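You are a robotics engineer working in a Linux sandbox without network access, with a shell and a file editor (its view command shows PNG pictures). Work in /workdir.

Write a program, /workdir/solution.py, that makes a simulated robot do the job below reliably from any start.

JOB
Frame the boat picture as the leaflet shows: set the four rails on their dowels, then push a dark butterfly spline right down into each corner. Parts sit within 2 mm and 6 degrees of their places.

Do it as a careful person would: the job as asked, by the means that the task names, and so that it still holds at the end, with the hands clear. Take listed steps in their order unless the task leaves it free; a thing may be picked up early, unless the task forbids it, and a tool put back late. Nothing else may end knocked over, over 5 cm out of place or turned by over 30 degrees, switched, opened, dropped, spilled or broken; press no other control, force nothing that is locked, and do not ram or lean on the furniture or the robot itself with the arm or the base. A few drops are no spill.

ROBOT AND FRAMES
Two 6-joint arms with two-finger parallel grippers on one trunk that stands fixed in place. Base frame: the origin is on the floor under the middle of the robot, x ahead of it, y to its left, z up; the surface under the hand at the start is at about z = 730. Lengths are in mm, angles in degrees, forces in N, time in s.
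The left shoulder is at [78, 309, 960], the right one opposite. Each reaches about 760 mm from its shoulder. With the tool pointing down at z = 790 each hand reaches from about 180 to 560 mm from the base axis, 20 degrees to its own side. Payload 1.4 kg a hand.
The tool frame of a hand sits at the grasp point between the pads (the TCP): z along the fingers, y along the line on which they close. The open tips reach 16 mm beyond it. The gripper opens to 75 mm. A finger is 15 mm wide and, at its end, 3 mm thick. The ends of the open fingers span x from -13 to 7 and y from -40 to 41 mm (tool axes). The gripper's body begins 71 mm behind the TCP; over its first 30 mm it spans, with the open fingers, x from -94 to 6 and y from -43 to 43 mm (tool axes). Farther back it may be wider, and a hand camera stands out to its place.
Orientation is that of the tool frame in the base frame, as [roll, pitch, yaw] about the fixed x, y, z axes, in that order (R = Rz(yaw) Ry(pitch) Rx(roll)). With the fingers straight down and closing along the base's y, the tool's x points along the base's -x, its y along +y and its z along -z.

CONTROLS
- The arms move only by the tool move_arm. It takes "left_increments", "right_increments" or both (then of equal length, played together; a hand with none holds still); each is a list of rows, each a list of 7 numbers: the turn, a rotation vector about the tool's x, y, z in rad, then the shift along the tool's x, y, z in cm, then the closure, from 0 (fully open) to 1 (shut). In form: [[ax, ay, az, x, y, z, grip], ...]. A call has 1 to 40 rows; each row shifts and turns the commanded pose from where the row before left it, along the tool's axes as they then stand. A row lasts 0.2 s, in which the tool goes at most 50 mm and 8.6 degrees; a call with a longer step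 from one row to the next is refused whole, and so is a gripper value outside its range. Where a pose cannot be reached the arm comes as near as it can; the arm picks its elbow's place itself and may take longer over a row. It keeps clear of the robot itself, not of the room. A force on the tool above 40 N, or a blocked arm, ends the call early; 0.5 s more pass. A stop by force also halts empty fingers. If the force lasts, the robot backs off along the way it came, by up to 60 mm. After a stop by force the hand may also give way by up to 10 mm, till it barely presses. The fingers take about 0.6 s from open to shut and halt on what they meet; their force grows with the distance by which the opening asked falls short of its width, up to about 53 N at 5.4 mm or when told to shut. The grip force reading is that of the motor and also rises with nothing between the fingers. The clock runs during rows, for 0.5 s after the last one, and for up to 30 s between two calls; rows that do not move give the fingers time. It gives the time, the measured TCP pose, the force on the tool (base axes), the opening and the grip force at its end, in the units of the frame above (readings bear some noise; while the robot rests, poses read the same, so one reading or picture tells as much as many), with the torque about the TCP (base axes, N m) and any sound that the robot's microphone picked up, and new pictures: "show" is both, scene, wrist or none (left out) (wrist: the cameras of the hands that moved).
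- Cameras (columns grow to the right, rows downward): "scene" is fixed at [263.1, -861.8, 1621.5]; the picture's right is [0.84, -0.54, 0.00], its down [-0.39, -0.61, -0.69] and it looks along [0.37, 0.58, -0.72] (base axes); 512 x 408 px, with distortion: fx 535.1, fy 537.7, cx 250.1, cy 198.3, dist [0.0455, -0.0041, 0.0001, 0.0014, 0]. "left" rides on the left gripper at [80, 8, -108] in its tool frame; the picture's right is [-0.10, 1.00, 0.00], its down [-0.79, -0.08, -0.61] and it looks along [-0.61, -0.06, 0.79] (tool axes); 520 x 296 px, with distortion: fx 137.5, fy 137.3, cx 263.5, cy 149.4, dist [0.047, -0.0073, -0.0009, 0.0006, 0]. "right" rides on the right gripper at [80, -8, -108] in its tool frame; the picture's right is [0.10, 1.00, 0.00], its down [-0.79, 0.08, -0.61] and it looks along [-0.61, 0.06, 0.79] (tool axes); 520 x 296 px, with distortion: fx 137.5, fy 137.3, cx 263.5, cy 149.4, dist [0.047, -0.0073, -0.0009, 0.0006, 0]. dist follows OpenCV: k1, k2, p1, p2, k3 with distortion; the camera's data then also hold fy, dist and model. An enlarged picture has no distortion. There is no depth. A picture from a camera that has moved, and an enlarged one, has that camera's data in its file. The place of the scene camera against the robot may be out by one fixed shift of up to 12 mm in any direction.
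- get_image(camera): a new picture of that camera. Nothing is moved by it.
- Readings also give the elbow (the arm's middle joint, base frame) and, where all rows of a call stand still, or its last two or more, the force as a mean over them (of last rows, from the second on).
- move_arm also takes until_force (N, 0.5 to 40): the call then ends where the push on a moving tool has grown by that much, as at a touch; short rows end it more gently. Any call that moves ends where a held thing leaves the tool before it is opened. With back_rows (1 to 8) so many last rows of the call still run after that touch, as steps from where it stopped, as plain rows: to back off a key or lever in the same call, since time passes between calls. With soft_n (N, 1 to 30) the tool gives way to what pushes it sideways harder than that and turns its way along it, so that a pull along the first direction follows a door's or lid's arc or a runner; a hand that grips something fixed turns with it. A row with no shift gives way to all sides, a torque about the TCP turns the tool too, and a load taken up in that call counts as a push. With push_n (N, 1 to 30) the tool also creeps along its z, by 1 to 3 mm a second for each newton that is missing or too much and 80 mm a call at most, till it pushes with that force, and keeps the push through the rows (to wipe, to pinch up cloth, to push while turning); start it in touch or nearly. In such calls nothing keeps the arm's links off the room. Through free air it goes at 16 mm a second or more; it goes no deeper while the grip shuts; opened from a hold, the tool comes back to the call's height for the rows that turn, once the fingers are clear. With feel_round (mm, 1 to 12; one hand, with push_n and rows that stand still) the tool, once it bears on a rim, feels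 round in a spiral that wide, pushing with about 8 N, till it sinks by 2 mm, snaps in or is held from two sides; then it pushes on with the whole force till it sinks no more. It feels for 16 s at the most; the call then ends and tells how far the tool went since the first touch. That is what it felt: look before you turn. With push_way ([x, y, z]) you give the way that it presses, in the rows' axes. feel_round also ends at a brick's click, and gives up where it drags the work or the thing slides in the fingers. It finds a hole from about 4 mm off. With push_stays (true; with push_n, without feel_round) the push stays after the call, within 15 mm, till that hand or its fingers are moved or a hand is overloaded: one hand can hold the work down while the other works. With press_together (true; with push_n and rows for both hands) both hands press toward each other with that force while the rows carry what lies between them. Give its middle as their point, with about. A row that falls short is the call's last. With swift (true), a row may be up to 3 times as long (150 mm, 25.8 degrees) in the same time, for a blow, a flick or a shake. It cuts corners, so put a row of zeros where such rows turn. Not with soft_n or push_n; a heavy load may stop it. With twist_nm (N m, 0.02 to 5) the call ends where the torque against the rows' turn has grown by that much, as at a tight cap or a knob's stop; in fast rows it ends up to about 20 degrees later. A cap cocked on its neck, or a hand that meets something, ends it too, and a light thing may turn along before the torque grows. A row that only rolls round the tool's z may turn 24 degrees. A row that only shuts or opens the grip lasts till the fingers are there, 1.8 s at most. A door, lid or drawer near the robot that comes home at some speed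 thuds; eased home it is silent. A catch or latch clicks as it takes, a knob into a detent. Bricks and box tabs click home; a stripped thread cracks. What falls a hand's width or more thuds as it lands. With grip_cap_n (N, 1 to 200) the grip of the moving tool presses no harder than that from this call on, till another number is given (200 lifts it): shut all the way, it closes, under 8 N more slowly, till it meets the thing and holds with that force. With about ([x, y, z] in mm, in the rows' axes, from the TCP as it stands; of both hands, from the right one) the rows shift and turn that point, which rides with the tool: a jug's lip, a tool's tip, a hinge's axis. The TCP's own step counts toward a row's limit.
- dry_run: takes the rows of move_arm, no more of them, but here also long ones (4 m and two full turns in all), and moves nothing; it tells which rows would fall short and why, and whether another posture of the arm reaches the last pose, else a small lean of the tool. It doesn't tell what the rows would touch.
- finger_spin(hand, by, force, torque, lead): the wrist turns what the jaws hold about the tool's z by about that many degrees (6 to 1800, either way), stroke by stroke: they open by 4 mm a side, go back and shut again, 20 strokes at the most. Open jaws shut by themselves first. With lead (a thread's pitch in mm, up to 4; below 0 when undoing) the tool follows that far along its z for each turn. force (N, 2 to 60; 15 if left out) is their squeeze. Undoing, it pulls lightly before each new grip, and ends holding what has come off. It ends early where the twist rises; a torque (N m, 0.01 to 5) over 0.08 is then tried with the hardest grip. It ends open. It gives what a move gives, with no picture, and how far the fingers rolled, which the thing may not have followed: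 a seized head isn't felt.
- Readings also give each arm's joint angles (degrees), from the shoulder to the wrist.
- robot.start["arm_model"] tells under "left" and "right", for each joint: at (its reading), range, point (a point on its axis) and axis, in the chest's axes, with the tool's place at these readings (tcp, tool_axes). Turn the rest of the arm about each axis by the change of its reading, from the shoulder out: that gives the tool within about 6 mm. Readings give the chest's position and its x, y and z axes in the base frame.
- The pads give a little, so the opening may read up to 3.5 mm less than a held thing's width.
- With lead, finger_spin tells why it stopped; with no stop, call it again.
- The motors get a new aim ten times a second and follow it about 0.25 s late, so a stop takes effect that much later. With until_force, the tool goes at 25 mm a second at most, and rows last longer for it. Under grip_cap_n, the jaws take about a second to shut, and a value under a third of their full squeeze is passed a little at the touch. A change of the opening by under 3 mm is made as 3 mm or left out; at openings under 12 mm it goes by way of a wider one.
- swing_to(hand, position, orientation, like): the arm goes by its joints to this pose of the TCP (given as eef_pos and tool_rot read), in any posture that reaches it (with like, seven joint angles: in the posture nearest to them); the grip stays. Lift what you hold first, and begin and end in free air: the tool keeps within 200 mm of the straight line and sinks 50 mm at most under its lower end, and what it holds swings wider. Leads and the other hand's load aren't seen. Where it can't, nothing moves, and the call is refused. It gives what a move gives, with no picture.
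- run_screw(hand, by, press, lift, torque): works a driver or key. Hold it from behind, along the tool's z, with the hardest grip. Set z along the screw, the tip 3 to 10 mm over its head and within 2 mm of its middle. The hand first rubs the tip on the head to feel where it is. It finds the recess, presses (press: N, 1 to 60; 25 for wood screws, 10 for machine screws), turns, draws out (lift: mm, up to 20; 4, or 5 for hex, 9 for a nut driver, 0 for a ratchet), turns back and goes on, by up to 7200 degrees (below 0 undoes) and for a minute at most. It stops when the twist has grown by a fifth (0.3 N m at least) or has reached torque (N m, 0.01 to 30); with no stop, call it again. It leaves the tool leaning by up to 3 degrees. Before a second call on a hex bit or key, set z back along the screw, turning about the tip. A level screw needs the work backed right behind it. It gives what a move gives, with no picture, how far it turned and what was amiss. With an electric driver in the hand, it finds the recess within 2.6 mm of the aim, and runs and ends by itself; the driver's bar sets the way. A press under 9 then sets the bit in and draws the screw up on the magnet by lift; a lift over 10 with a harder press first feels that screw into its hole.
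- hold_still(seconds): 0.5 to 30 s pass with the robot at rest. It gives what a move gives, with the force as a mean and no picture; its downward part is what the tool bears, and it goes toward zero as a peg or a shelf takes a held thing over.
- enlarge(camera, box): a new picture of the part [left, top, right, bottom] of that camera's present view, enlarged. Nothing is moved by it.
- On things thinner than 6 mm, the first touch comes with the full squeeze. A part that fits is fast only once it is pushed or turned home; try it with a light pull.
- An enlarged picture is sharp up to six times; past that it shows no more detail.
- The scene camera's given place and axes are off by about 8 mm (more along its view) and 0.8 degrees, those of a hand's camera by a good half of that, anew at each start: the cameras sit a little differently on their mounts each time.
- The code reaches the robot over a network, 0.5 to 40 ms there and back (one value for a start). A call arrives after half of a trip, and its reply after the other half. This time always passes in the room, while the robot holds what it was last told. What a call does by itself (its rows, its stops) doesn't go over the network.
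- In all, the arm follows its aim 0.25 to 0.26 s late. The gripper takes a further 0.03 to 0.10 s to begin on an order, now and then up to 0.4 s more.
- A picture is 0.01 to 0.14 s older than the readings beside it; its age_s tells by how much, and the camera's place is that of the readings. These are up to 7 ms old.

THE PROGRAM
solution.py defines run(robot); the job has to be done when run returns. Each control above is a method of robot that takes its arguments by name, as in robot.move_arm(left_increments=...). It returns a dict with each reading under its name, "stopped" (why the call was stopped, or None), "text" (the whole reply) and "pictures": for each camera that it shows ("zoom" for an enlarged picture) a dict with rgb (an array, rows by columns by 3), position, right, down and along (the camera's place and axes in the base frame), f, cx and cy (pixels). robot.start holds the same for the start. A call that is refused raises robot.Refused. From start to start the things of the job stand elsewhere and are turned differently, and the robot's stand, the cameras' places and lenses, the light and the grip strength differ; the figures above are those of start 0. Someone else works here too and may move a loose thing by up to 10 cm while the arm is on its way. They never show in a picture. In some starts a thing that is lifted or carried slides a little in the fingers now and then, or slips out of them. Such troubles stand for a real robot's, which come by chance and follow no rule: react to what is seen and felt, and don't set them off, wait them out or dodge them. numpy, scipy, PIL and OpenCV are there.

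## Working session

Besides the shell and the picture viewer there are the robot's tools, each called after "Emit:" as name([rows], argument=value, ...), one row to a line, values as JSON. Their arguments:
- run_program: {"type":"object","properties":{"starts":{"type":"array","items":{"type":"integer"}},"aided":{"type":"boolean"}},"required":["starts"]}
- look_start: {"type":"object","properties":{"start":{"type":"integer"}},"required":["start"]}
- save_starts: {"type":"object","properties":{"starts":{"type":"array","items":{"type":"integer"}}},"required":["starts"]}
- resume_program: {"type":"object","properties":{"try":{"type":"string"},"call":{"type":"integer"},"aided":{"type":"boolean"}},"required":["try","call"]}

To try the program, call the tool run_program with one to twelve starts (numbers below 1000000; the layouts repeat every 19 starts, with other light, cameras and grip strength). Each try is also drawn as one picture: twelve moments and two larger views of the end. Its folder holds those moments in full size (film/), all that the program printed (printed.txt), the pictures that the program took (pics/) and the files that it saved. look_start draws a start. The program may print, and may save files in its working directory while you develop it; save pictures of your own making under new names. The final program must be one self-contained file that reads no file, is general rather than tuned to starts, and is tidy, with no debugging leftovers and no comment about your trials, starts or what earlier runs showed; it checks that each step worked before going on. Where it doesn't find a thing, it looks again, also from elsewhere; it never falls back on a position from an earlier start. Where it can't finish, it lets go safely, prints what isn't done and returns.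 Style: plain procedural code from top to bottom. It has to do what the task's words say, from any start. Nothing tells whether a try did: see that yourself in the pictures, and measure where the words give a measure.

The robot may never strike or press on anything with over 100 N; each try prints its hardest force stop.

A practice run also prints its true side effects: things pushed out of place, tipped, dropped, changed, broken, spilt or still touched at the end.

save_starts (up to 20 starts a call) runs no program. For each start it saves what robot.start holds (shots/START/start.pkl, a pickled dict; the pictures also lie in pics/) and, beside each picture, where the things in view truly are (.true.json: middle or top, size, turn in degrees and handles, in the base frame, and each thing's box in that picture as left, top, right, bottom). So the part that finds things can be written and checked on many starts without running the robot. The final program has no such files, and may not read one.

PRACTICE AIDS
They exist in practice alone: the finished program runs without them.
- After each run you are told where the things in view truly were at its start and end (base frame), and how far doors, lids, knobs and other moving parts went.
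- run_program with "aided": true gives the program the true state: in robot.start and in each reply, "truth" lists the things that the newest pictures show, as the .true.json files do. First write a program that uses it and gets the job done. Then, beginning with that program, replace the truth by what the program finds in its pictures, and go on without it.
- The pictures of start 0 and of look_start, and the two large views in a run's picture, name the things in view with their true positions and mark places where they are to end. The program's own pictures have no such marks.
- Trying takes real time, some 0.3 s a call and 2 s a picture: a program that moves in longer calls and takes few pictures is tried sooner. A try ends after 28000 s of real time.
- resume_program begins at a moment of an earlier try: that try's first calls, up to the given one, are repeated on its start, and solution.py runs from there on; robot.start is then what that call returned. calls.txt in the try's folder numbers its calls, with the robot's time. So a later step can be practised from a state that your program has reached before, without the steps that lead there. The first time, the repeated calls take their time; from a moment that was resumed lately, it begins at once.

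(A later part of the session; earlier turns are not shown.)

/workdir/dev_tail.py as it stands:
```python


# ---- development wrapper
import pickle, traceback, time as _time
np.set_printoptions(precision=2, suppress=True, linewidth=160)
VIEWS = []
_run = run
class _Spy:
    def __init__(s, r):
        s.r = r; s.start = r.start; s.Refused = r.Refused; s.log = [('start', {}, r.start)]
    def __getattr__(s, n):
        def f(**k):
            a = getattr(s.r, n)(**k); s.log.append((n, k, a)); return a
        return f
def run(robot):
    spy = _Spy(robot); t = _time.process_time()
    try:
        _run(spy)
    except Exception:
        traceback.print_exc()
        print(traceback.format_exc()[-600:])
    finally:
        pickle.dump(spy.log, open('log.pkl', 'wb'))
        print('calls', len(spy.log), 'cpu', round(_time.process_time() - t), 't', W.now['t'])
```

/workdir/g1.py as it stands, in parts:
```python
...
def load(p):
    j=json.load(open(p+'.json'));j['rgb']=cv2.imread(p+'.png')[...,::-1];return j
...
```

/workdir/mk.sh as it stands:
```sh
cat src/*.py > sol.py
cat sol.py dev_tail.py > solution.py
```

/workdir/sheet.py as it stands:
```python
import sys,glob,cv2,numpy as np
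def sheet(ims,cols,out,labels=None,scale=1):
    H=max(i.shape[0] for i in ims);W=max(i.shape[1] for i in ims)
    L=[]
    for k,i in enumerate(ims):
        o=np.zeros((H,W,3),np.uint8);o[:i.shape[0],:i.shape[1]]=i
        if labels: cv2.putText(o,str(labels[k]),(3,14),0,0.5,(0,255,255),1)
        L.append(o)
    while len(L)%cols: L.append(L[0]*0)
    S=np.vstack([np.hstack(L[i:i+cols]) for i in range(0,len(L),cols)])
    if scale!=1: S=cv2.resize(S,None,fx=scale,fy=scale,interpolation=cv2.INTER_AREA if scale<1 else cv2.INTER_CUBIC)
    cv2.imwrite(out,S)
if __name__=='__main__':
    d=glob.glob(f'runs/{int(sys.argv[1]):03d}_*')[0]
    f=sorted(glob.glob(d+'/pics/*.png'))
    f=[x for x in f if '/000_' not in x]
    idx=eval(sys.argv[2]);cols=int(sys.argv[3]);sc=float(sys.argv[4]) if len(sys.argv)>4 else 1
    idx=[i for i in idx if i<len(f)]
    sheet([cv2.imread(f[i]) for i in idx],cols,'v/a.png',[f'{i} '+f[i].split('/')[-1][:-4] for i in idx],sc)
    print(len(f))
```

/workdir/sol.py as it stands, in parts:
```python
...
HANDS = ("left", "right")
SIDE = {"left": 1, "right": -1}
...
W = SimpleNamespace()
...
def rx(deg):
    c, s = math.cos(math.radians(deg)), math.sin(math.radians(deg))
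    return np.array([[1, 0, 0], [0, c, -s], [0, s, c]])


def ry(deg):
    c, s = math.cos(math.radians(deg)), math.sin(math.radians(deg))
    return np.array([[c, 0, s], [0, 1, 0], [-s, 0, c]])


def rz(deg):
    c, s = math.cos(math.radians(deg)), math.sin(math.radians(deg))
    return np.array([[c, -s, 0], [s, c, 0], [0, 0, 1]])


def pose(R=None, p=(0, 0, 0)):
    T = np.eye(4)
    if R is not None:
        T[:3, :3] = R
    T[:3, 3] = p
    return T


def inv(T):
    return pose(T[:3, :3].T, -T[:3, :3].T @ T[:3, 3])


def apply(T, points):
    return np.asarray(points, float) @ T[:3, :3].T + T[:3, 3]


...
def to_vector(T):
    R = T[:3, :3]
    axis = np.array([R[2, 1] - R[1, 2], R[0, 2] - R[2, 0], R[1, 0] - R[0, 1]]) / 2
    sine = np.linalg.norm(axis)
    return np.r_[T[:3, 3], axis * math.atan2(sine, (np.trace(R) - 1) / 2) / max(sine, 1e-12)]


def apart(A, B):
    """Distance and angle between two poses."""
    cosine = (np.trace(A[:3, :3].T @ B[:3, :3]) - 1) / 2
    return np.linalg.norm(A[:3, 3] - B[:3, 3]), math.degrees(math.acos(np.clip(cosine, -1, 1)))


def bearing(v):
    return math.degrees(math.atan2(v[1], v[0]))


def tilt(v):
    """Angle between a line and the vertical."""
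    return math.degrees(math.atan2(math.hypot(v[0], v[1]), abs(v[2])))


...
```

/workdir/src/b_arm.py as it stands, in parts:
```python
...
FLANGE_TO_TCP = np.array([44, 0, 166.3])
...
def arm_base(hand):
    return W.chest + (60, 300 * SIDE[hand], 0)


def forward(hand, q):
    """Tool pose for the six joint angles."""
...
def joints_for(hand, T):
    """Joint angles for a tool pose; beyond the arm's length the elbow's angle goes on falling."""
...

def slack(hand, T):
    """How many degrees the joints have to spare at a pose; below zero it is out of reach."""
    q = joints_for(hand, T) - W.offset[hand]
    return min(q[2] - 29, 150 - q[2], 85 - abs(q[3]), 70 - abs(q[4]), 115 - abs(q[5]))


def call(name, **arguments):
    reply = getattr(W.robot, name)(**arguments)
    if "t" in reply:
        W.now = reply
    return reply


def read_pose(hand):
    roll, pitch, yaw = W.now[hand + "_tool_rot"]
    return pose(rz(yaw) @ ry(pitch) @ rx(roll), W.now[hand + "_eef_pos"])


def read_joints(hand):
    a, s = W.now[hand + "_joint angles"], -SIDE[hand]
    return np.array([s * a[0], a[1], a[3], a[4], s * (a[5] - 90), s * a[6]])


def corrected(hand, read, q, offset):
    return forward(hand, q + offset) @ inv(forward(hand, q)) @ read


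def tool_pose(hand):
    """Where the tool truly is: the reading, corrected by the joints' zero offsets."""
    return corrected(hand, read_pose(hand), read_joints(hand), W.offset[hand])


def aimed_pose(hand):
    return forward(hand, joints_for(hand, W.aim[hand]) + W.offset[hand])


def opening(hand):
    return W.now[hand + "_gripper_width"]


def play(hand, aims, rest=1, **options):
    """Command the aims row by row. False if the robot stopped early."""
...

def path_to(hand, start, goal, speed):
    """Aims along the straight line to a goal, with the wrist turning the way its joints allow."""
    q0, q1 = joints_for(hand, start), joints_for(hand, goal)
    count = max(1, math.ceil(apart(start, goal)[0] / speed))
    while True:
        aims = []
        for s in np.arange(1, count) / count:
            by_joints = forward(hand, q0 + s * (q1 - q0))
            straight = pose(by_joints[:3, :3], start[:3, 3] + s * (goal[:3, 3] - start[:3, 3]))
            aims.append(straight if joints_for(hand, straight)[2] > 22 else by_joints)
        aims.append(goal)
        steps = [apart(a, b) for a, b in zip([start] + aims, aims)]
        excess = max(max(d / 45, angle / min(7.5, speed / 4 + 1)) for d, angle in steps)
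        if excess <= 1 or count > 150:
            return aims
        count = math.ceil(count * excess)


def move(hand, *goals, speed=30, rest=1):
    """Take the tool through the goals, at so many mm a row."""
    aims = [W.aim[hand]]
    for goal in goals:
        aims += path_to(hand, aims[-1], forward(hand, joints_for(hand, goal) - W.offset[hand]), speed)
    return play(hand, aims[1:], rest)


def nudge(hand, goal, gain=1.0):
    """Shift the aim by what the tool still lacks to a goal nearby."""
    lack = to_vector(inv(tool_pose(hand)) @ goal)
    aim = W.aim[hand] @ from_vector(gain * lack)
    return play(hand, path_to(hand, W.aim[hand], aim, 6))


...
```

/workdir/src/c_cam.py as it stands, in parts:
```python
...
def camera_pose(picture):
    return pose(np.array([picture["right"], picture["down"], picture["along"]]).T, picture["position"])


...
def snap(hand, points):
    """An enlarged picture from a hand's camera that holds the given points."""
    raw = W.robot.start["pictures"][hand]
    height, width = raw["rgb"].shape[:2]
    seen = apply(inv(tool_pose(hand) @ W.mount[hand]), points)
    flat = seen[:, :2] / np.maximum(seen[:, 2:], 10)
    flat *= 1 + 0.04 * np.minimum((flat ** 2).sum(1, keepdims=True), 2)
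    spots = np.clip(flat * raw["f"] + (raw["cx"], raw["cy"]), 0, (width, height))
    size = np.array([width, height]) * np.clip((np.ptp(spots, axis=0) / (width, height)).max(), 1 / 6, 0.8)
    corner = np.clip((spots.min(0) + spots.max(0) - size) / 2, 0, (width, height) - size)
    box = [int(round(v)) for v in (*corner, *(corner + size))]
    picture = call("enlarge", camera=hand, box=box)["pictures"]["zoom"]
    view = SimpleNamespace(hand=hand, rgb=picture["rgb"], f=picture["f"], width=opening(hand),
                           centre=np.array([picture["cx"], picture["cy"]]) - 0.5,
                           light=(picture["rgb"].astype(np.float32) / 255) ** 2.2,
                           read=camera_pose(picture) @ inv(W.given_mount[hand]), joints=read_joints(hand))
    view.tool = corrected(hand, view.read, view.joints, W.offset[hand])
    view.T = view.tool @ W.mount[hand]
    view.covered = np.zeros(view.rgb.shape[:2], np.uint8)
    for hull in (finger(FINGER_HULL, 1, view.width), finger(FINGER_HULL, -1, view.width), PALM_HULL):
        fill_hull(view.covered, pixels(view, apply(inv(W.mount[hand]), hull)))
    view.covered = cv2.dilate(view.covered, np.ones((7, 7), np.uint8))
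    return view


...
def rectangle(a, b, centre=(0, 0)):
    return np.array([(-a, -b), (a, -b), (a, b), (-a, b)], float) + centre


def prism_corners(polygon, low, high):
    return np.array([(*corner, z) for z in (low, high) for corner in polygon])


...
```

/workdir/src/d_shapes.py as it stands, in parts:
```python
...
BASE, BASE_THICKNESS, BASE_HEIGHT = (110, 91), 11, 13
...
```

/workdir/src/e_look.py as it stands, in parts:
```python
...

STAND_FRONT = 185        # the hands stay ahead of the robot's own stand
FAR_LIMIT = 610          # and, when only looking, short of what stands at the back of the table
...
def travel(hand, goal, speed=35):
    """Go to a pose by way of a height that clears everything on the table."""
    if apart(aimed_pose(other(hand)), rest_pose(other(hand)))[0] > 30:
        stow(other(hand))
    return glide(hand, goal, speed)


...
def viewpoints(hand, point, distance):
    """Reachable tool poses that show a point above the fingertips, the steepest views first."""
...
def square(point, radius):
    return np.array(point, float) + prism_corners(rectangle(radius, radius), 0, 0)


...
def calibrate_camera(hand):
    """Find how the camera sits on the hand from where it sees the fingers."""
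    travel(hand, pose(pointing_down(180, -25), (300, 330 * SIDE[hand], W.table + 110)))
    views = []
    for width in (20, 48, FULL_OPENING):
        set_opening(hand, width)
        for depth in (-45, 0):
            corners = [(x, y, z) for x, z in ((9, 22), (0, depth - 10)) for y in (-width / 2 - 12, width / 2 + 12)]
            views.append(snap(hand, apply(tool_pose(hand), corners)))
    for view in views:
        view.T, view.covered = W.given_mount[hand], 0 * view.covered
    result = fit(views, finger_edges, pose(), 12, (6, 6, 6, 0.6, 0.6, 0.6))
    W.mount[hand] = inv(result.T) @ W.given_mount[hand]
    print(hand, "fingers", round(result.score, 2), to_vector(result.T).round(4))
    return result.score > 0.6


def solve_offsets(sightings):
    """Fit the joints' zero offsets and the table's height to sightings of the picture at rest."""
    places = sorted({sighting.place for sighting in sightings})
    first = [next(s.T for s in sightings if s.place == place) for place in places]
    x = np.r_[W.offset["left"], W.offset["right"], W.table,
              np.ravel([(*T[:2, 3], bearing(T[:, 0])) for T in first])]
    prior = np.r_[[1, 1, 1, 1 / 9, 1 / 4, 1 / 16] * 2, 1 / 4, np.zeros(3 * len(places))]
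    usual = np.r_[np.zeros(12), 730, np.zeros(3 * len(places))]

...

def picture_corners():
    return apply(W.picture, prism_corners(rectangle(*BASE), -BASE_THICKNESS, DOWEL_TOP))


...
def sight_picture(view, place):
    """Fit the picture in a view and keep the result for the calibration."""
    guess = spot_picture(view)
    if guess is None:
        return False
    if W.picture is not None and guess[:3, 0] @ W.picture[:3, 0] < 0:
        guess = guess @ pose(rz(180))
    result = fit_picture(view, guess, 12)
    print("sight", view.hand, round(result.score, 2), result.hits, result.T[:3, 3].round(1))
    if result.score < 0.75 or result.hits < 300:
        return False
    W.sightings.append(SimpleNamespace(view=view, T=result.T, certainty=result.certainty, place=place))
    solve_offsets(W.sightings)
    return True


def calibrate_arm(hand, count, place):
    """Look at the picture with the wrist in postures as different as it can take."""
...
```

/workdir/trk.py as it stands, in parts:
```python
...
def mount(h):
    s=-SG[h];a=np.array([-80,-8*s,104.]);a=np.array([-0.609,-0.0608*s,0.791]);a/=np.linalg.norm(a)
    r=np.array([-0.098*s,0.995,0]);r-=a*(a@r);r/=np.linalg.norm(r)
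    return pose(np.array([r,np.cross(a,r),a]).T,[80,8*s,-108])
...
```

```bash
cd /workdir && python3 - <<'E'
s=open('src/b_arm.py').read()
a=s.index('def slack(');b=s.index('def call(')
s=s[:a]+'''def seat_error(hand, errors):
    """How the arm's base is shifted and tilted. Its errors are six joint offsets, a shift and a tilt."""
    base = pose(None, arm_base(hand))
    return base @ pose(rx(errors[9]) @ ry(errors[10]), errors[6:9]) @ inv(base)


def set_errors(hand, errors):
    W.errors[hand], W.unseat[hand] = errors, inv(seat_error(hand, errors))


def corrected(hand, read, q, errors):
    """The true pose of a tool that is read, or commanded, at a pose with the joint angles q."""
    return seat_error(hand, errors) @ forward(hand, q + errors[:6]) @ inv(forward(hand, q)) @ read


def motor_angles(hand, T):
    return joints_for(hand, W.unseat[hand] @ T) - W.errors[hand][:6]


def slack(hand, T):
    """How many degrees the joints have to spare at a pose; below zero it is out of reach."""
    q = motor_angles(hand, T)
    return min(q[2] - 29, 150 - q[2], 85 - abs(q[3]), 70 - abs(q[4]), 115 - abs(q[5]))


'''+s[b:]
a=s.index('def corrected(hand, read, q, offset)');b=s.index('def opening(')
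s=s[:a]+'''def tool_pose(hand):
    return corrected(hand, read_pose(hand), read_joints(hand), W.errors[hand])


def aimed_pose(hand):
    return corrected(hand, W.aim[hand], joints_for(hand, W.aim[hand]), W.errors[hand])


'''+s[b:]
a=s.index('def path_to(');b=s.index('def nudge(')
s=s[:a]+'''def path_to(hand, start, goal, speed):
    """Aims from start to goal: the wrist swings round the arm's base and the tool's height changes evenly."""
    q0, q1 = joints_for(hand, start), joints_for(hand, goal)
    base = arm_base(hand)
    r0, r1 = (np.linalg.norm((apply(T, -FLANGE_TO_TCP) - base)[:2]) for T in (start, goal))
    count = max(1, math.ceil(apart(start, goal)[0] / speed))
    while True:
        aims = []
        for s in np.arange(1, count) / count:
            q = q0 + s * (q1 - q0)
            R = forward(hand, q)[:3, :3]
            p = base + rz(q[0])[:, 0] * (r0 + s * (r1 - r0)) + R @ FLANGE_TO_TCP
            aims.append(pose(R, (p[0], p[1], start[2, 3] + s * (goal[2, 3] - start[2, 3]))))
        aims.append(goal)
        steps = [apart(a, b) for a, b in zip([start] + aims, aims)]
        excess = max(max(d / 45, angle / min(8, speed / 4 + 1)) for d, angle in steps)
        if excess <= 1 or count > 150:
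            return aims
        count = math.ceil(count * excess)


def move(hand, *goals, speed=30, rest=1):
    """Take the tool through the goals, at so many mm a row."""
    aims = [W.aim[hand]]
    for goal in goals:
        q = motor_angles(hand, goal)
        q[2] = max(q[2], 20)
        aims += path_to(hand, aims[-1], forward(hand, q), speed)
    return play(hand, aims[1:], rest)


'''+s[b:]
open('src/b_arm.py','w').write(s)
s=open('src/c_cam.py').read()
s=s.replace('read=camera_pose(picture) @ inv(W.given_mount[hand]), joints=read_joints(hand))\n    view.tool = corrected(hand, view.read, view.joints, W.offset[hand])\n','read=read_pose(hand), joints=read_joints(hand), tool=tool_pose(hand))\n')
open('src/c_cam.py','w').write(s)
s=open('src/e_look.py').read()
s=s.replace('''    for view in views:
        view.T, view.covered = W.given_mount[hand], 0 * view.covered''','''    for view in views:
        view.T, view.covered = W.mount[hand], 0 * view.covered''').replace("inv(result.T) @ W.given_mount[hand]","inv(result.T) @ W.mount[hand]")
a=s.index('def solve_offsets(');b=s.index('def picture_corners(')
s=s[:a]+'''def solve_errors():
    """Fit both arms' errors to the sightings of the picture, which stood still at each of its places."""
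    places = sorted({sighting.place for sighting in W.sightings})
    last = [[s.T for s in W.sightings if s.place == place][-1] for place in places]
    x = np.r_[W.errors["left"], W.errors["right"], np.ravel([(*T[:2, 3], bearing(T[:, 0])) for T in last])]
    prior = np.r_[np.tile(1 / np.array([0.5, 0.7, 0.7, 2, 1.5, 3, 5, 5, 2, 0.5, 0.5]) ** 2, 2),
                  np.full(3 * len(places), 1e-9)]

    def miss(own, s):
        camera = corrected(s.view.hand, s.view.read, s.view.joints, own[:11]) @ W.mount[s.view.hand]
        picture = pose(rz(own[13]), (own[11], own[12], TABLE + BASE_HEIGHT))
        return to_vector(inv(s.T) @ s.view.T @ inv(camera) @ picture)

    for tolerance in (1e4, 300, 40, 40):
        normal_matrix, pull = np.diag(prior), -prior * x
        for s in W.sightings:
            own = np.r_[11 * HANDS.index(s.view.hand) + np.arange(11), 22 + 3 * places.index(s.place) + np.arange(3)]
            e = miss(x[own], s)
            J = np.array([miss(x[own] + 1e-3 * step, s) - e for step in np.eye(14)]).T / 1e-3
            play_in_joints = J[:, :6] * (0.2, 0.1, 0.1, 0.1, 0.15, 0.15)
            weight = np.linalg.inv(np.linalg.inv(s.certainty) + play_in_joints @ play_in_joints.T
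                                   + np.diag([0.4] * 3 + [0.0015] * 3) ** 2)
            s.misfit = e @ weight @ e
            weight /= 1 + s.misfit / tolerance
            normal_matrix[np.ix_(own, own)] += J.T @ weight @ J
            pull[own] -= J.T @ weight @ e
        x = x + np.linalg.solve(normal_matrix, pull)
    set_errors("left", x[:11])
    set_errors("right", x[11:22])
    W.picture = pose(rz(x[-1]), (x[-3], x[-2], TABLE + BASE_HEIGHT))


'''+s[b:]
s=s.replace("solve_offsets(W.sightings)","solve_errors()").replace("W.table","TABLE").replace("STAND_FRONT = 185 ","TABLE = 730.0            # the arms are calibrated against the table's top, which is given this height\nSTAND_FRONT = 185 ")
s=s.replace('''    print("sight", view.hand, round(result.score, 2), result.hits, result.T[:3, 3].round(1))\n''','')
open('src/e_look.py','w').write(s)
E
cat > src/z_run.py <<'E'
def start_up(robot):
    W.__dict__.clear()
    W.robot, W.now = robot, robot.start
    W.chest = np.array(robot.start["chest position"], float)
    W.picture, W.sightings = None, []
    W.errors, W.unseat, W.aim, W.closure, W.mount = {}, {}, {}, {}, {}
    for hand in HANDS:
        set_errors(hand, np.zeros(11))
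        W.aim[hand], W.closure[hand] = read_pose(hand), 0.0
        W.mount[hand] = inv(read_pose(hand)) @ camera_pose(robot.start["pictures"][hand])


def run(robot):
    start_up(robot)
    for hand in HANDS:
        calibrate_camera(hand)
    for hand in HANDS[::-1]:
        for x, y in ((580, 40), (450, 0), (700, 0)):
            point = np.array([x, y * SIDE[hand], TABLE])
            travel(hand, viewpoints(hand, point, 380)[0])
            if sight_picture(snap(hand, square(point, 260)), 0):
                break
        calibrate_arm(hand, 7, 0)
    print("calib", [round(s.misfit) for s in W.sightings], W.errors, W.picture[:3, 3], bearing(W.picture[:, 0]))
    for hand in HANDS:
        for x, y in ((330, 110), (480, 140), (640, 170), (640, 430), (480, 400), (330, 380)):
            point = np.array([x, y * SIDE[hand], TABLE])
            travel(hand, viewpoints(hand, point, 300)[0])
            VIEWS.append(snap(hand, square(point, 150)))
    pickle.dump((VIEWS, W.picture, W.errors, W.mount), open("views.pkl", "wb"))
E
sh mk.sh && python3 -c "import solution"
```

```text
(no output)
```

Emit:
run_program(starts=[1,2,10])

```text
start 1: the program ran to its end; ended at 123 s after 80 calls; force stops 0; side effects: none; picture: runs/008_start1/film.png
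truly, at the start (base frame, mm): boat picture middle [552.0, 42.0, 744.0], turned 86.0 degrees; long rail middle [665.0, 442.0, 744.0], turned -59.0 degrees; short rail middle [538.0, 368.0, 746.0], turned -86.0 degrees; butterfly spline middle [463.0, 397.0, 751.0], turned -79.0 degrees; butterfly spline middle [415.0, 333.0, 751.0], turned 113.0 degrees; long rail middle [661.0, -296.0, 744.0], turned 103.0 degrees; short rail middle [518.0, -257.0, 746.0], turned -92.0 degrees; butterfly spline middle [440.0, -154.0, 751.0], turned 65.0 degrees; butterfly spline middle [447.0, -318.0, 751.0], turned -171.0 degrees; right rail board middle [530.0, -264.0, 734.0], turned -89.0 degrees; left rail board middle [533.0, 378.0, 734.0], turned -89.0 degrees
truly, at the end (base frame, mm): boat picture middle [552.0, 42.0, 744.0], turned 86.0 degrees; long rail middle [665.0, 442.0, 744.0], turned -59.0 degrees; short rail middle [538.0, 368.0, 746.0], turned -86.0 degrees; butterfly spline middle [463.0, 397.0, 751.0], turned -79.0 degrees; butterfly spline middle [415.0, 333.0, 751.0], turned 113.0 degrees; long rail middle [661.0, -296.0, 744.0], turned 103.0 degrees; short rail middle [518.0, -257.0, 746.0], turned -92.0 degrees; butterfly spline middle [440.0, -154.0, 751.0], turned 65.0 degrees; butterfly spline middle [447.0, -318.0, 751.0], turned -171.0 degrees; right rail board middle [530.0, -264.0, 734.0], turned -89.0 degrees; left rail board middle [533.0, 378.0, 734.0], turned -89.0 degrees
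left fingers 0.97 [ 0.36  1.55 -1.94  0.01 -0.    0.  ]
right fingers 0.96 [ 8.19 -3.62 -5.52  0.    0.   -0.  ]
calib [2, 4, 2, 4, 2, 1, 3, 2, 7, 2, 5, 2, 3, 2] {'left': array([ 0.24,  0.54,  0.42,  4.4 , -0.14,  1.49,  5.58, -0.44, -2.41,  0.36, -0.41]), 'right': array([ 0.35, -0.3 ,  0.35,  0.99, -0.13, -1.23, -5.58,  0.44, -1.22, -0.52, -0.1 ])} [539.92  44.17 743.  ] 85.83785923226354
calls 81 cpu 12 t 122.7

start 2: the program ran to its end; ended at 128 s after 84 calls; force stops 0; side effects: none; picture: runs/008_start2/film.png
truly, at the start (base frame, mm): boat picture middle [714.0, 91.0, 744.0], turned -84.0 degrees; long rail middle [694.0, 408.0, 745.0], turned 75.0 degrees; short rail middle [569.0, 378.0, 746.0], turned -95.0 degrees; butterfly spline middle [499.0, 419.0, 751.0], turned -88.0 degrees; butterfly spline middle [482.0, 302.0, 751.0], turned -62.0 degrees; long rail middle [646.0, -264.0, 746.0], turned -64.0 degrees; short rail middle [548.0, -194.0, 746.0], turned -88.0 degrees; butterfly spline middle [463.0, -168.0, 751.0], turned -51.0 degrees; butterfly spline middle [465.0, -217.0, 751.0], turned -75.0 degrees; left rail board middle [566.0, 389.0, 734.0], turned -98.0 degrees; right rail board middle [560.0, -217.0, 734.0], turned -93.0 degrees
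truly, at the end (base frame, mm): boat picture middle [714.0, 91.0, 744.0], turned -84.0 degrees; long rail middle [694.0, 408.0, 745.0], turned 75.0 degrees; short rail middle [569.0, 378.0, 746.0], turned -95.0 degrees; butterfly spline middle [499.0, 419.0, 751.0], turned -88.0 degrees; butterfly spline middle [482.0, 302.0, 751.0], turned -62.0 degrees; long rail middle [646.0, -264.0, 746.0], turned -64.0 degrees; short rail middle [548.0, -194.0, 746.0], turned -88.0 degrees; butterfly spline middle [463.0, -168.0, 751.0], turned -51.0 degrees; butterfly spline middle [465.0, -217.0, 751.0], turned -75.0 degrees; right rail board middle [560.0, -217.0, 734.0], turned -93.0 degrees; left rail board middle [566.0, 389.0, 734.0], turned -98.0 degrees
left fingers 0.96 [ 7.16 -5.68  0.14 -0.    0.01  0.01]
right fingers 0.98 [-1.92 -2.02  4.61 -0.    0.   -0.01]
calib [8, 3, 3, 3, 1, 2, 4, 1, 3, 3, 2, 3, 2, 1, 1] {'left': array([-0.75, -0.14,  0.38, -2.54, -1.43,  0.89, -5.66, -1.51,  0.26,  0.16, -0.08]), 'right': array([ 0.16,  0.19, -0.25,  1.49,  1.45, -2.86,  5.66,  1.51, -0.14, -0.23,  0.24])} [718.    86.65 743.  ] 96.20285457543966
calls 85 cpu 13 t 128.4

start 10: the program ran to its end; ended at 122 s after 80 calls; force stops 0; side effects: none; picture: runs/008_start10/film.png
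truly, at the start (base frame, mm): boat picture middle [533.0, 29.0, 744.0], turned 154.0 degrees; long rail middle [669.0, 407.0, 746.0], turned 51.0 degrees; short rail middle [554.0, 322.0, 746.0], turned -86.0 degrees; butterfly spline middle [460.0, 413.0, 751.0], turned 161.0 degrees; butterfly spline middle [472.0, 286.0, 751.0], turned -36.0 degrees; long rail middle [655.0, -287.0, 746.0], turned -70.0 degrees; short rail middle [547.0, -247.0, 746.0], turned 93.0 degrees; butterfly spline middle [412.0, -140.0, 741.0], turned 84.0 degrees; butterfly spline middle [472.0, -277.0, 751.0], turned -5.0 degrees; left rail board middle [548.0, 332.0, 734.0], turned -89.0 degrees; right rail board middle [542.0, -257.0, 734.0], turned -90.0 degrees
truly, at the end (base frame, mm): boat picture middle [533.0, 29.0, 744.0], turned 154.0 degrees; long rail middle [669.0, 407.0, 746.0], turned 51.0 degrees; short rail middle [554.0, 322.0, 746.0], turned -86.0 degrees; butterfly spline middle [460.0, 413.0, 751.0], turned 161.0 degrees; butterfly spline middle [472.0, 286.0, 751.0], turned -36.0 degrees; long rail middle [655.0, -287.0, 746.0], turned -70.0 degrees; short rail middle [547.0, -247.0, 746.0], turned 93.0 degrees; butterfly spline middle [412.0, -140.0, 741.0], turned 84.0 degrees; butterfly spline middle [472.0, -277.0, 751.0], turned -5.0 degrees; right rail board middle [542.0, -257.0, 734.0], turned -90.0 degrees; left rail board middle [548.0, 332.0, 734.0], turned -89.0 degrees; framing leaflet middle [829.0, -353.0, 863.0], turned -92.0 degrees
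left fingers 0.98 [-0.07 -2.62 -1.38  0.   -0.   -0.  ]
right fingers 0.99 [-1.6  -0.11  7.22 -0.   -0.01  0.  ]
calib [3, 3, 2, 2, 2, 3, 1, 2, 4, 3, 1, 2, 3, 1, 2, 4] {'left': array([-0.5 ,  0.41, -0.82, -0.53,  0.16,  0.7 , -6.21,  0.6 , -2.19,  0.24, -0.21]), 'right': array([-0.15, -0.04,  0.24,  2.33,  0.48, -2.04,  6.21, -0.6 , -0.27, -0.38,  0.08])} [531.02  25.19 743.  ] 153.55232967426358
calls 81 cpu 12 t 122.3
```

```bash
cd /workdir && cat > t6.py <<'E'
import pickle,sys,cv2,numpy as np
from sheet import sheet
V=pickle.load(open(sys.argv[1]+'/views.pkl','rb'))[0]
ims=[]
for v in V:
    im=v.rgb[...,::-1].copy();c,_=cv2.findContours(v.covered,cv2.RETR_LIST,cv2.CHAIN_APPROX_NONE);cv2.drawContours(im,c,-1,(0,255,0),1);ims.append(im)
sheet(ims,3,'v/a.png',[f'{v.hand} f{v.f:.0f} z{v.T[2,3]:.0f}' for v in V])
E
python3 t6.py runs/008_start1
```

```text
(no output)
```

View /workdir/v/a.png

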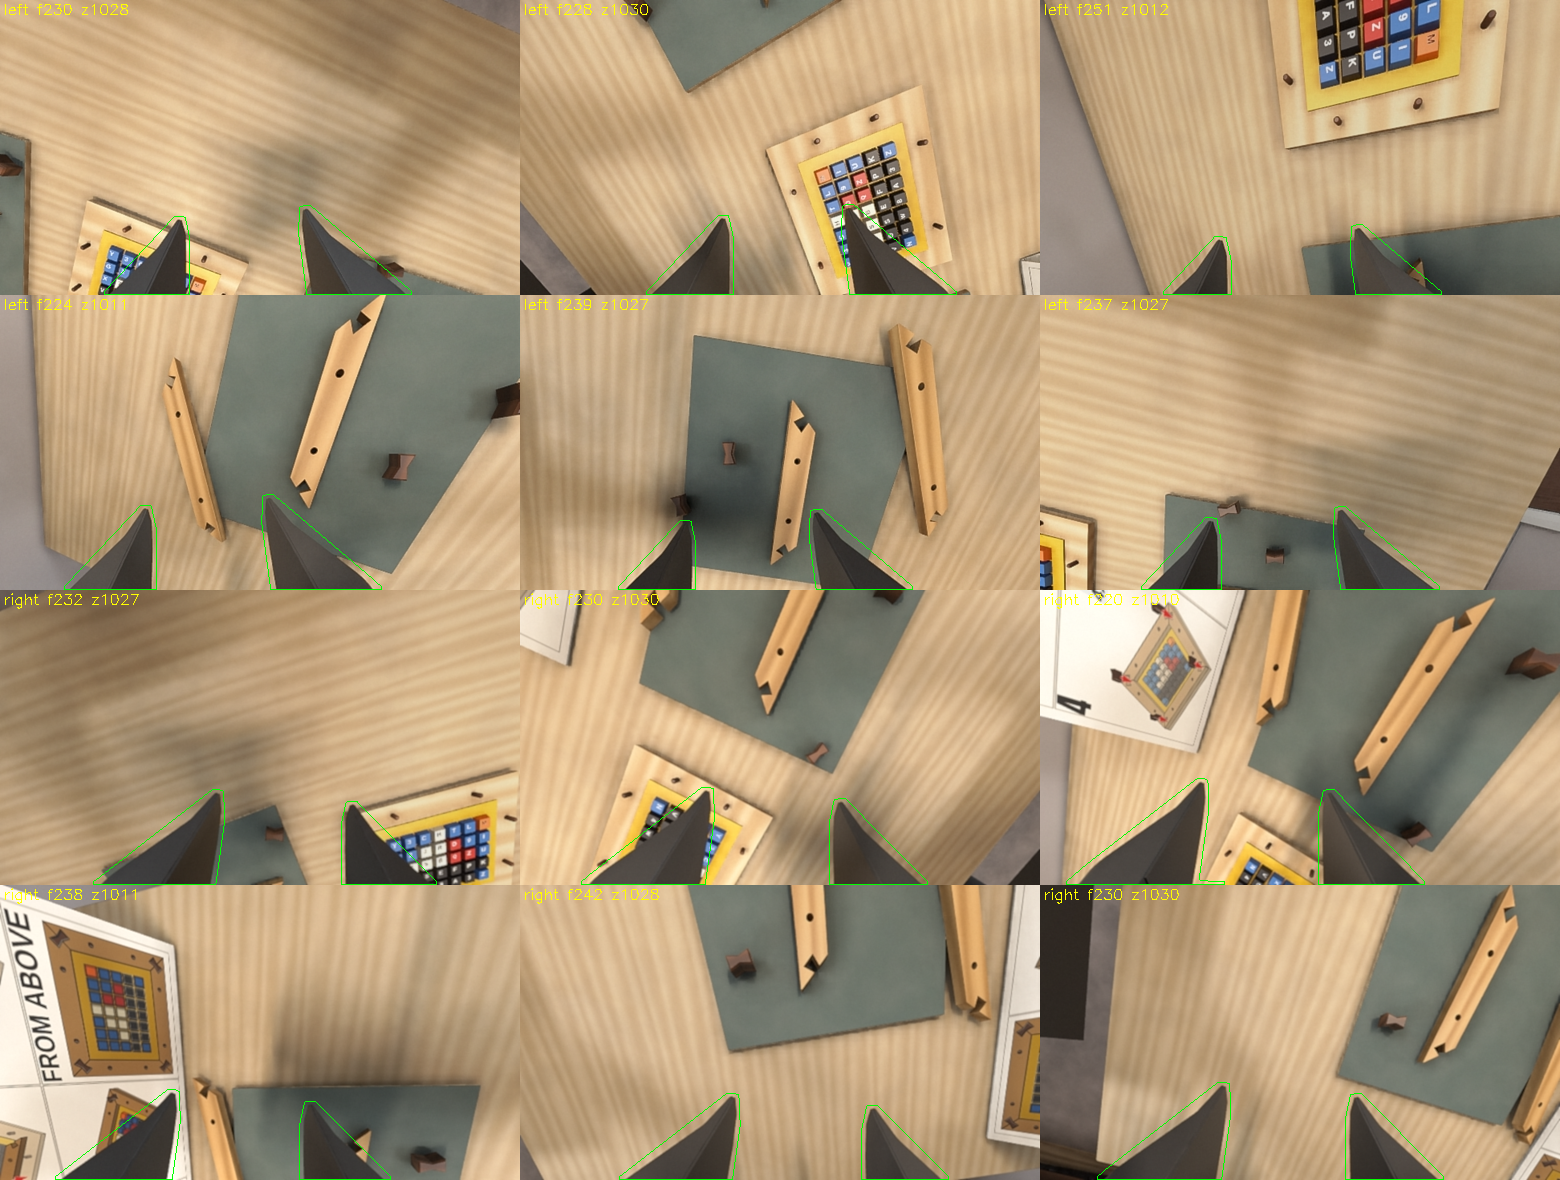

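```bash
cd /workdir && python3 - <<'E'
s=open('src/z_run.py').read()
a=s.index('    for hand in HANDS:\n        for x, y in ((330')
s=s[:a]+'''    for hand in HANDS:
        for x, y in ((330, 110), (480, 140), (640, 170), (640, 430), (480, 400), (330, 380)):
            point = np.array([x, y * SIDE[hand], TABLE])
            travel(hand, viewpoints(hand, point, 340)[0])
            VIEWS.append(snap(hand, square(point, 190)))
    truth = [t for t in robot.start["truth"]]
    close = []
    d = W.picture[:3, 3] - [t for t in truth if "picture" in t["name"]][0]["centre"]; d[2] = 0
    for t in sorted(truth, key=lambda t: t["centre"][1]):
        if "board" in t["name"] or not ("rail" in t["name"] or "spline" in t["name"]): continue
        p = np.array(t["centre"]) + d
        hand = "left" if p[1] > 40 else "right"
        rail = "rail" in t["name"]
        vp = viewpoints(hand, p, 230 if rail else 190)
        q = np.array([motor_angles(hand, T)[5] for T in vp])
        vs = []
        for T in (vp[0], vp[int(np.argmax(abs(q - q[0]) > 70))]):
            travel(hand, T)
            P = pose(rz(t["yaw"]), p)
            if rail:
                l = t["size"][0] / 2
                vs.append([snap(hand, apply(P, prism_corners(rectangle(l + 8, 22), -8, 8)))] + [snap(hand, square(apply(P, (e * (l - 28), 0, 0)), 36)) for e in (1, -1)])
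            else:
                vs.append([snap(hand, square(p, 20))])
        close.append((t, p, vs))
    pickle.dump((VIEWS, W.picture, W.errors, W.mount, truth, close), open("views.pkl", "wb"))
'''
open('src/z_run.py','w').write(s)
E
sh mk.sh
```

```text
(no output)
```

Emit:
run_program(starts=[21,26,29,30], aided=true)

```text
start 21: the program ran to its end; ended at 176 s after 117 calls; force stops 0; side effects: none; picture: runs/009_start21/film.png
truly, at the start (base frame, mm): boat picture middle [714.0, 91.0, 744.0], turned -84.0 degrees; long rail middle [694.0, 408.0, 745.0], turned 75.0 degrees; short rail middle [569.0, 378.0, 746.0], turned -95.0 degrees; butterfly spline middle [499.0, 419.0, 751.0], turned -88.0 degrees; butterfly spline middle [482.0, 302.0, 751.0], turned -62.0 degrees; long rail middle [646.0, -264.0, 746.0], turned -64.0 degrees; short rail middle [548.0, -194.0, 746.0], turned -88.0 degrees; butterfly spline middle [463.0, -168.0, 751.0], turned -51.0 degrees; butterfly spline middle [465.0, -217.0, 751.0], turned -75.0 degrees; right rail board middle [560.0, -217.0, 734.0], turned -93.0 degrees; left rail board middle [566.0, 389.0, 734.0], turned -98.0 degrees
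truly, at the end (base frame, mm): boat picture middle [714.0, 91.0, 744.0], turned -84.0 degrees; long rail middle [694.0, 408.0, 745.0], turned 75.0 degrees; short rail middle [569.0, 378.0, 746.0], turned -95.0 degrees; butterfly spline middle [499.0, 419.0, 751.0], turned -88.0 degrees; butterfly spline middle [482.0, 302.0, 751.0], turned -62.0 degrees; long rail middle [646.0, -264.0, 746.0], turned -64.0 degrees; short rail middle [548.0, -194.0, 746.0], turned -88.0 degrees; butterfly spline middle [463.0, -168.0, 751.0], turned -51.0 degrees; butterfly spline middle [465.0, -217.0, 751.0], turned -75.0 degrees; left rail board middle [566.0, 389.0, 734.0], turned -98.0 degrees; right rail board middle [560.0, -217.0, 734.0], turned -93.0 degrees
left fingers 0.95 [ 6.1  -1.13 -4.02  0.01  0.01  0.  ]
right fingers 0.98 [ 1.36 -4.43  9.46  0.01  0.   -0.01]
calib [2, 1, 5, 1, 0, 3, 2, 5, 3, 3, 3, 40, 4, 0] {'left': array([-0.82, -0.27,  0.65, -2.75, -1.33,  0.86, -5.51, -1.02,  0.94,  0.21, -0.14]), 'right': array([ 0.25,  0.09, -0.37,  1.54,  1.38, -2.63,  5.51,  1.02,  0.26, -0.48,  0.27])} [717.48  87.07 743.  ] 96.13070515272726
Traceback (most recent call last):
  File "solution.py", line 739, in run
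    _run(spy)
    ~~~~^^^^^
  File "solution.py", line 712, in run
    for T in (vp[0], vp[int(np.argmax(abs(q - q[0]) > 70))]):
              ~~^^^
IndexError: list index out of range
Traceback (most recent call last):
  File "solution.py", line 739, in run
    _run(spy)
    ~~~~^^^^^
  File "solution.py", line 712, in run
    for T in (vp[0], vp[int(np.argmax(abs(q - q[0]) > 70))]):
              ~~^^^
IndexError: list index out of range

calls 118 cpu 12 t 175.8

start 26: the program ran to its end; ended at 191 s after 129 calls; force stops 0; side effects: none; picture: runs/009_start26/film.png
truly, at the start (base frame, mm): boat picture middle [501.0, 116.0, 744.0], turned -165.0 degrees; long rail middle [604.0, 444.0, 746.0], turned 82.0 degrees; short rail middle [534.0, 393.0, 746.0], turned -77.0 degrees; butterfly spline middle [455.0, 410.0, 751.0], turned -70.0 degrees; butterfly spline middle [455.0, 315.0, 751.0], turned -141.0 degrees; long rail middle [628.0, -190.0, 746.0], turned 90.0 degrees; short rail middle [558.0, -202.0, 746.0], turned -82.0 degrees; butterfly spline middle [409.0, -91.0, 736.0], turned -93.0 degrees; butterfly spline middle [479.0, -185.0, 751.0], turned 179.0 degrees; right rail board middle [548.0, -190.0, 734.0], turned -90.0 degrees; left rail board middle [528.0, 402.0, 734.0], turned -80.0 degrees
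truly, at the end (base frame, mm): boat picture middle [501.0, 116.0, 744.0], turned -165.0 degrees; long rail middle [604.0, 444.0, 746.0], turned 82.0 degrees; short rail middle [534.0, 393.0, 746.0], turned -77.0 degrees; butterfly spline middle [455.0, 410.0, 751.0], turned -70.0 degrees; butterfly spline middle [455.0, 315.0, 751.0], turned -141.0 degrees; long rail middle [628.0, -190.0, 746.0], turned 90.0 degrees; short rail middle [558.0, -202.0, 746.0], turned -82.0 degrees; butterfly spline middle [409.0, -91.0, 736.0], turned -93.0 degrees; butterfly spline middle [479.0, -185.0, 751.0], turned 179.0 degrees; left rail board middle [528.0, 402.0, 734.0], turned -80.0 degrees; right rail board middle [548.0, -190.0, 734.0], turned -90.0 degrees
left fingers 0.96 [ 0.25 -1.81 -8.42 -0.   -0.   -0.  ]
right fingers 0.96 [ 8.11 -0.3  -7.28 -0.    0.01  0.  ]
calib [1, 1, 1, 7, 3, 3, 3, 6, 18, 10, 4, 17, 5, 6, 2] {'left': array([ 0.45,  0.07,  0.79,  6.  ,  0.26, -5.2 , 12.35,  6.83, -2.63,  0.65, -0.26]), 'right': array([  0.85,   0.52,   0.09,  -1.56,  -0.38,   4.97, -12.35,  -6.83,  -0.17,  -0.68,  -0.86])} [489.55 120.69 743.  ] 15.695050120196992
calls 130 cpu 13 t 190.8

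start 29: the program ran to its end; ended at 188 s after 129 calls; force stops 0; side effects: none; picture: runs/009_start29/film.png
truly, at the start (base frame, mm): boat picture middle [533.0, 29.0, 744.0], turned 154.0 degrees; long rail middle [669.0, 407.0, 746.0], turned 51.0 degrees; short rail middle [554.0, 322.0, 746.0], turned -86.0 degrees; butterfly spline middle [460.0, 413.0, 751.0], turned 161.0 degrees; butterfly spline middle [472.0, 286.0, 751.0], turned -36.0 degrees; long rail middle [655.0, -287.0, 746.0], turned -70.0 degrees; short rail middle [547.0, -247.0, 746.0], turned 93.0 degrees; butterfly spline middle [412.0, -140.0, 741.0], turned 84.0 degrees; butterfly spline middle [472.0, -277.0, 751.0], turned -5.0 degrees; right rail board middle [542.0, -257.0, 734.0], turned -90.0 degrees; left rail board middle [548.0, 332.0, 734.0], turned -89.0 degrees
truly, at the end (base frame, mm): boat picture middle [533.0, 29.0, 744.0], turned 154.0 degrees; long rail middle [669.0, 407.0, 746.0], turned 51.0 degrees; short rail middle [554.0, 322.0, 746.0], turned -86.0 degrees; butterfly spline middle [460.0, 413.0, 751.0], turned 161.0 degrees; butterfly spline middle [472.0, 286.0, 751.0], turned -36.0 degrees; long rail middle [655.0, -287.0, 746.0], turned -70.0 degrees; short rail middle [547.0, -247.0, 746.0], turned 93.0 degrees; butterfly spline middle [412.0, -140.0, 741.0], turned 84.0 degrees; butterfly spline middle [472.0, -277.0, 751.0], turned -5.0 degrees; left rail board middle [548.0, 332.0, 734.0], turned -89.0 degrees; right rail board middle [542.0, -257.0, 734.0], turned -90.0 degrees
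left fingers 0.98 [ 1.68  7.74 -0.75  0.01  0.   -0.01]
right fingers 0.98 [-5.1  -4.85 -1.48  0.01 -0.   -0.  ]
calib [2, 1, 2, 2, 2, 3, 3, 2, 5, 3, 3, 4, 3, 3, 5, 5] {'left': array([-0.5 ,  0.38, -0.66, -0.62,  0.07,  0.68, -5.67,  0.74, -1.36,  0.17, -0.11]), 'right': array([-0.1 , -0.  ,  0.06,  2.31,  0.54, -2.03,  5.67, -0.74, -0.57, -0.34,  0.14])} [531.39  25.81 743.  ] 153.54674794108607
calls 130 cpu 13 t 188.2

start 30: the program ran to its end; ended at 190 s after 129 calls; force stops 0; side effects: none; picture: runs/009_start30/film.png
truly, at the start (base frame, mm): boat picture middle [630.0, 65.0, 744.0], turned 17.0 degrees; long rail middle [668.0, 417.0, 745.0], turned -64.0 degrees; short rail middle [535.0, 384.0, 746.0], turned -96.0 degrees; butterfly spline middle [464.0, 464.0, 751.0], turned 63.0 degrees; butterfly spline middle [445.0, 296.0, 751.0], turned 15.0 degrees; long rail middle [615.0, -239.0, 746.0], turned 77.0 degrees; short rail middle [531.0, -260.0, 746.0], turned 71.0 degrees; butterfly spline middle [416.0, -68.0, 741.0], turned -111.0 degrees; butterfly spline middle [464.0, -226.0, 751.0], turned -18.0 degrees; right rail board middle [537.0, -222.0, 734.0], turned -103.0 degrees; left rail board middle [531.0, 394.0, 734.0], turned -99.0 degrees
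truly, at the end (base frame, mm): boat picture middle [558.0, 62.0, 744.0], turned 15.0 degrees; long rail middle [668.0, 417.0, 745.0], turned -64.0 degrees; short rail middle [535.0, 384.0, 746.0], turned -96.0 degrees; butterfly spline middle [464.0, 464.0, 751.0], turned 63.0 degrees; butterfly spline middle [445.0, 296.0, 751.0], turned 15.0 degrees; long rail middle [615.0, -239.0, 746.0], turned 77.0 degrees; short rail middle [531.0, -260.0, 746.0], turned 71.0 degrees; butterfly spline middle [416.0, -68.0, 741.0], turned -111.0 degrees; butterfly spline middle [464.0, -226.0, 751.0], turned -18.0 degrees; left rail board middle [531.0, 394.0, 734.0], turned -99.0 degrees; right rail board middle [537.0, -222.0, 734.0], turned -103.0 degrees
left fingers 0.97 [-2.74  1.89 -2.68  0.01  0.    0.  ]
right fingers 0.98 [-4.33 -4.18 11.29 -0.    0.   -0.  ]
calib [5832, 648, 8, 2, 11, 18, 1, 4, 2, 1, 2, 1, 2, 2] {'left': array([-0.06,  0.24,  0.16, -0.9 ,  0.17, -2.23, -0.67,  1.64,  0.32,  0.48, -0.42]), 'right': array([-0.01,  0.55,  0.15, -0.45, -0.1 ,  2.5 ,  0.67, -1.64,  0.6 ,  0.02, -0.23])} [561.43  61.48 743.  ] 15.180473019070089
calls 130 cpu 12 t 189.7
```

```bash
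cd /workdir && python3 - <<'E'
import pickle,sys,cv2,numpy as np
from sheet import sheet
D=pickle.load(open('runs/009_start29/views.pkl','rb'))
ims=[]
for t,p,vs in D[5]:
    if 'spline' in t['name']: ims+=[v[0].rgb[:,100:420,::-1] for v in vs]
for s in (26,30):
  for t,p,vs in pickle.load(open(f'runs/009_start{s}/views.pkl','rb'))[5]:
    if 'spline' in t['name']: ims+=[v[0].rgb[:,100:420,::-1] for v in vs]
sheet(ims[:20],5,'v/a.png')
ims=[]
for t,p,vs in D[5]:
    if 'rail' in t['name']: ims+=[v.rgb[...,::-1] for v in vs[0]]
sheet(ims,3,'v/b.png')
E
```

```text
(no output)
```

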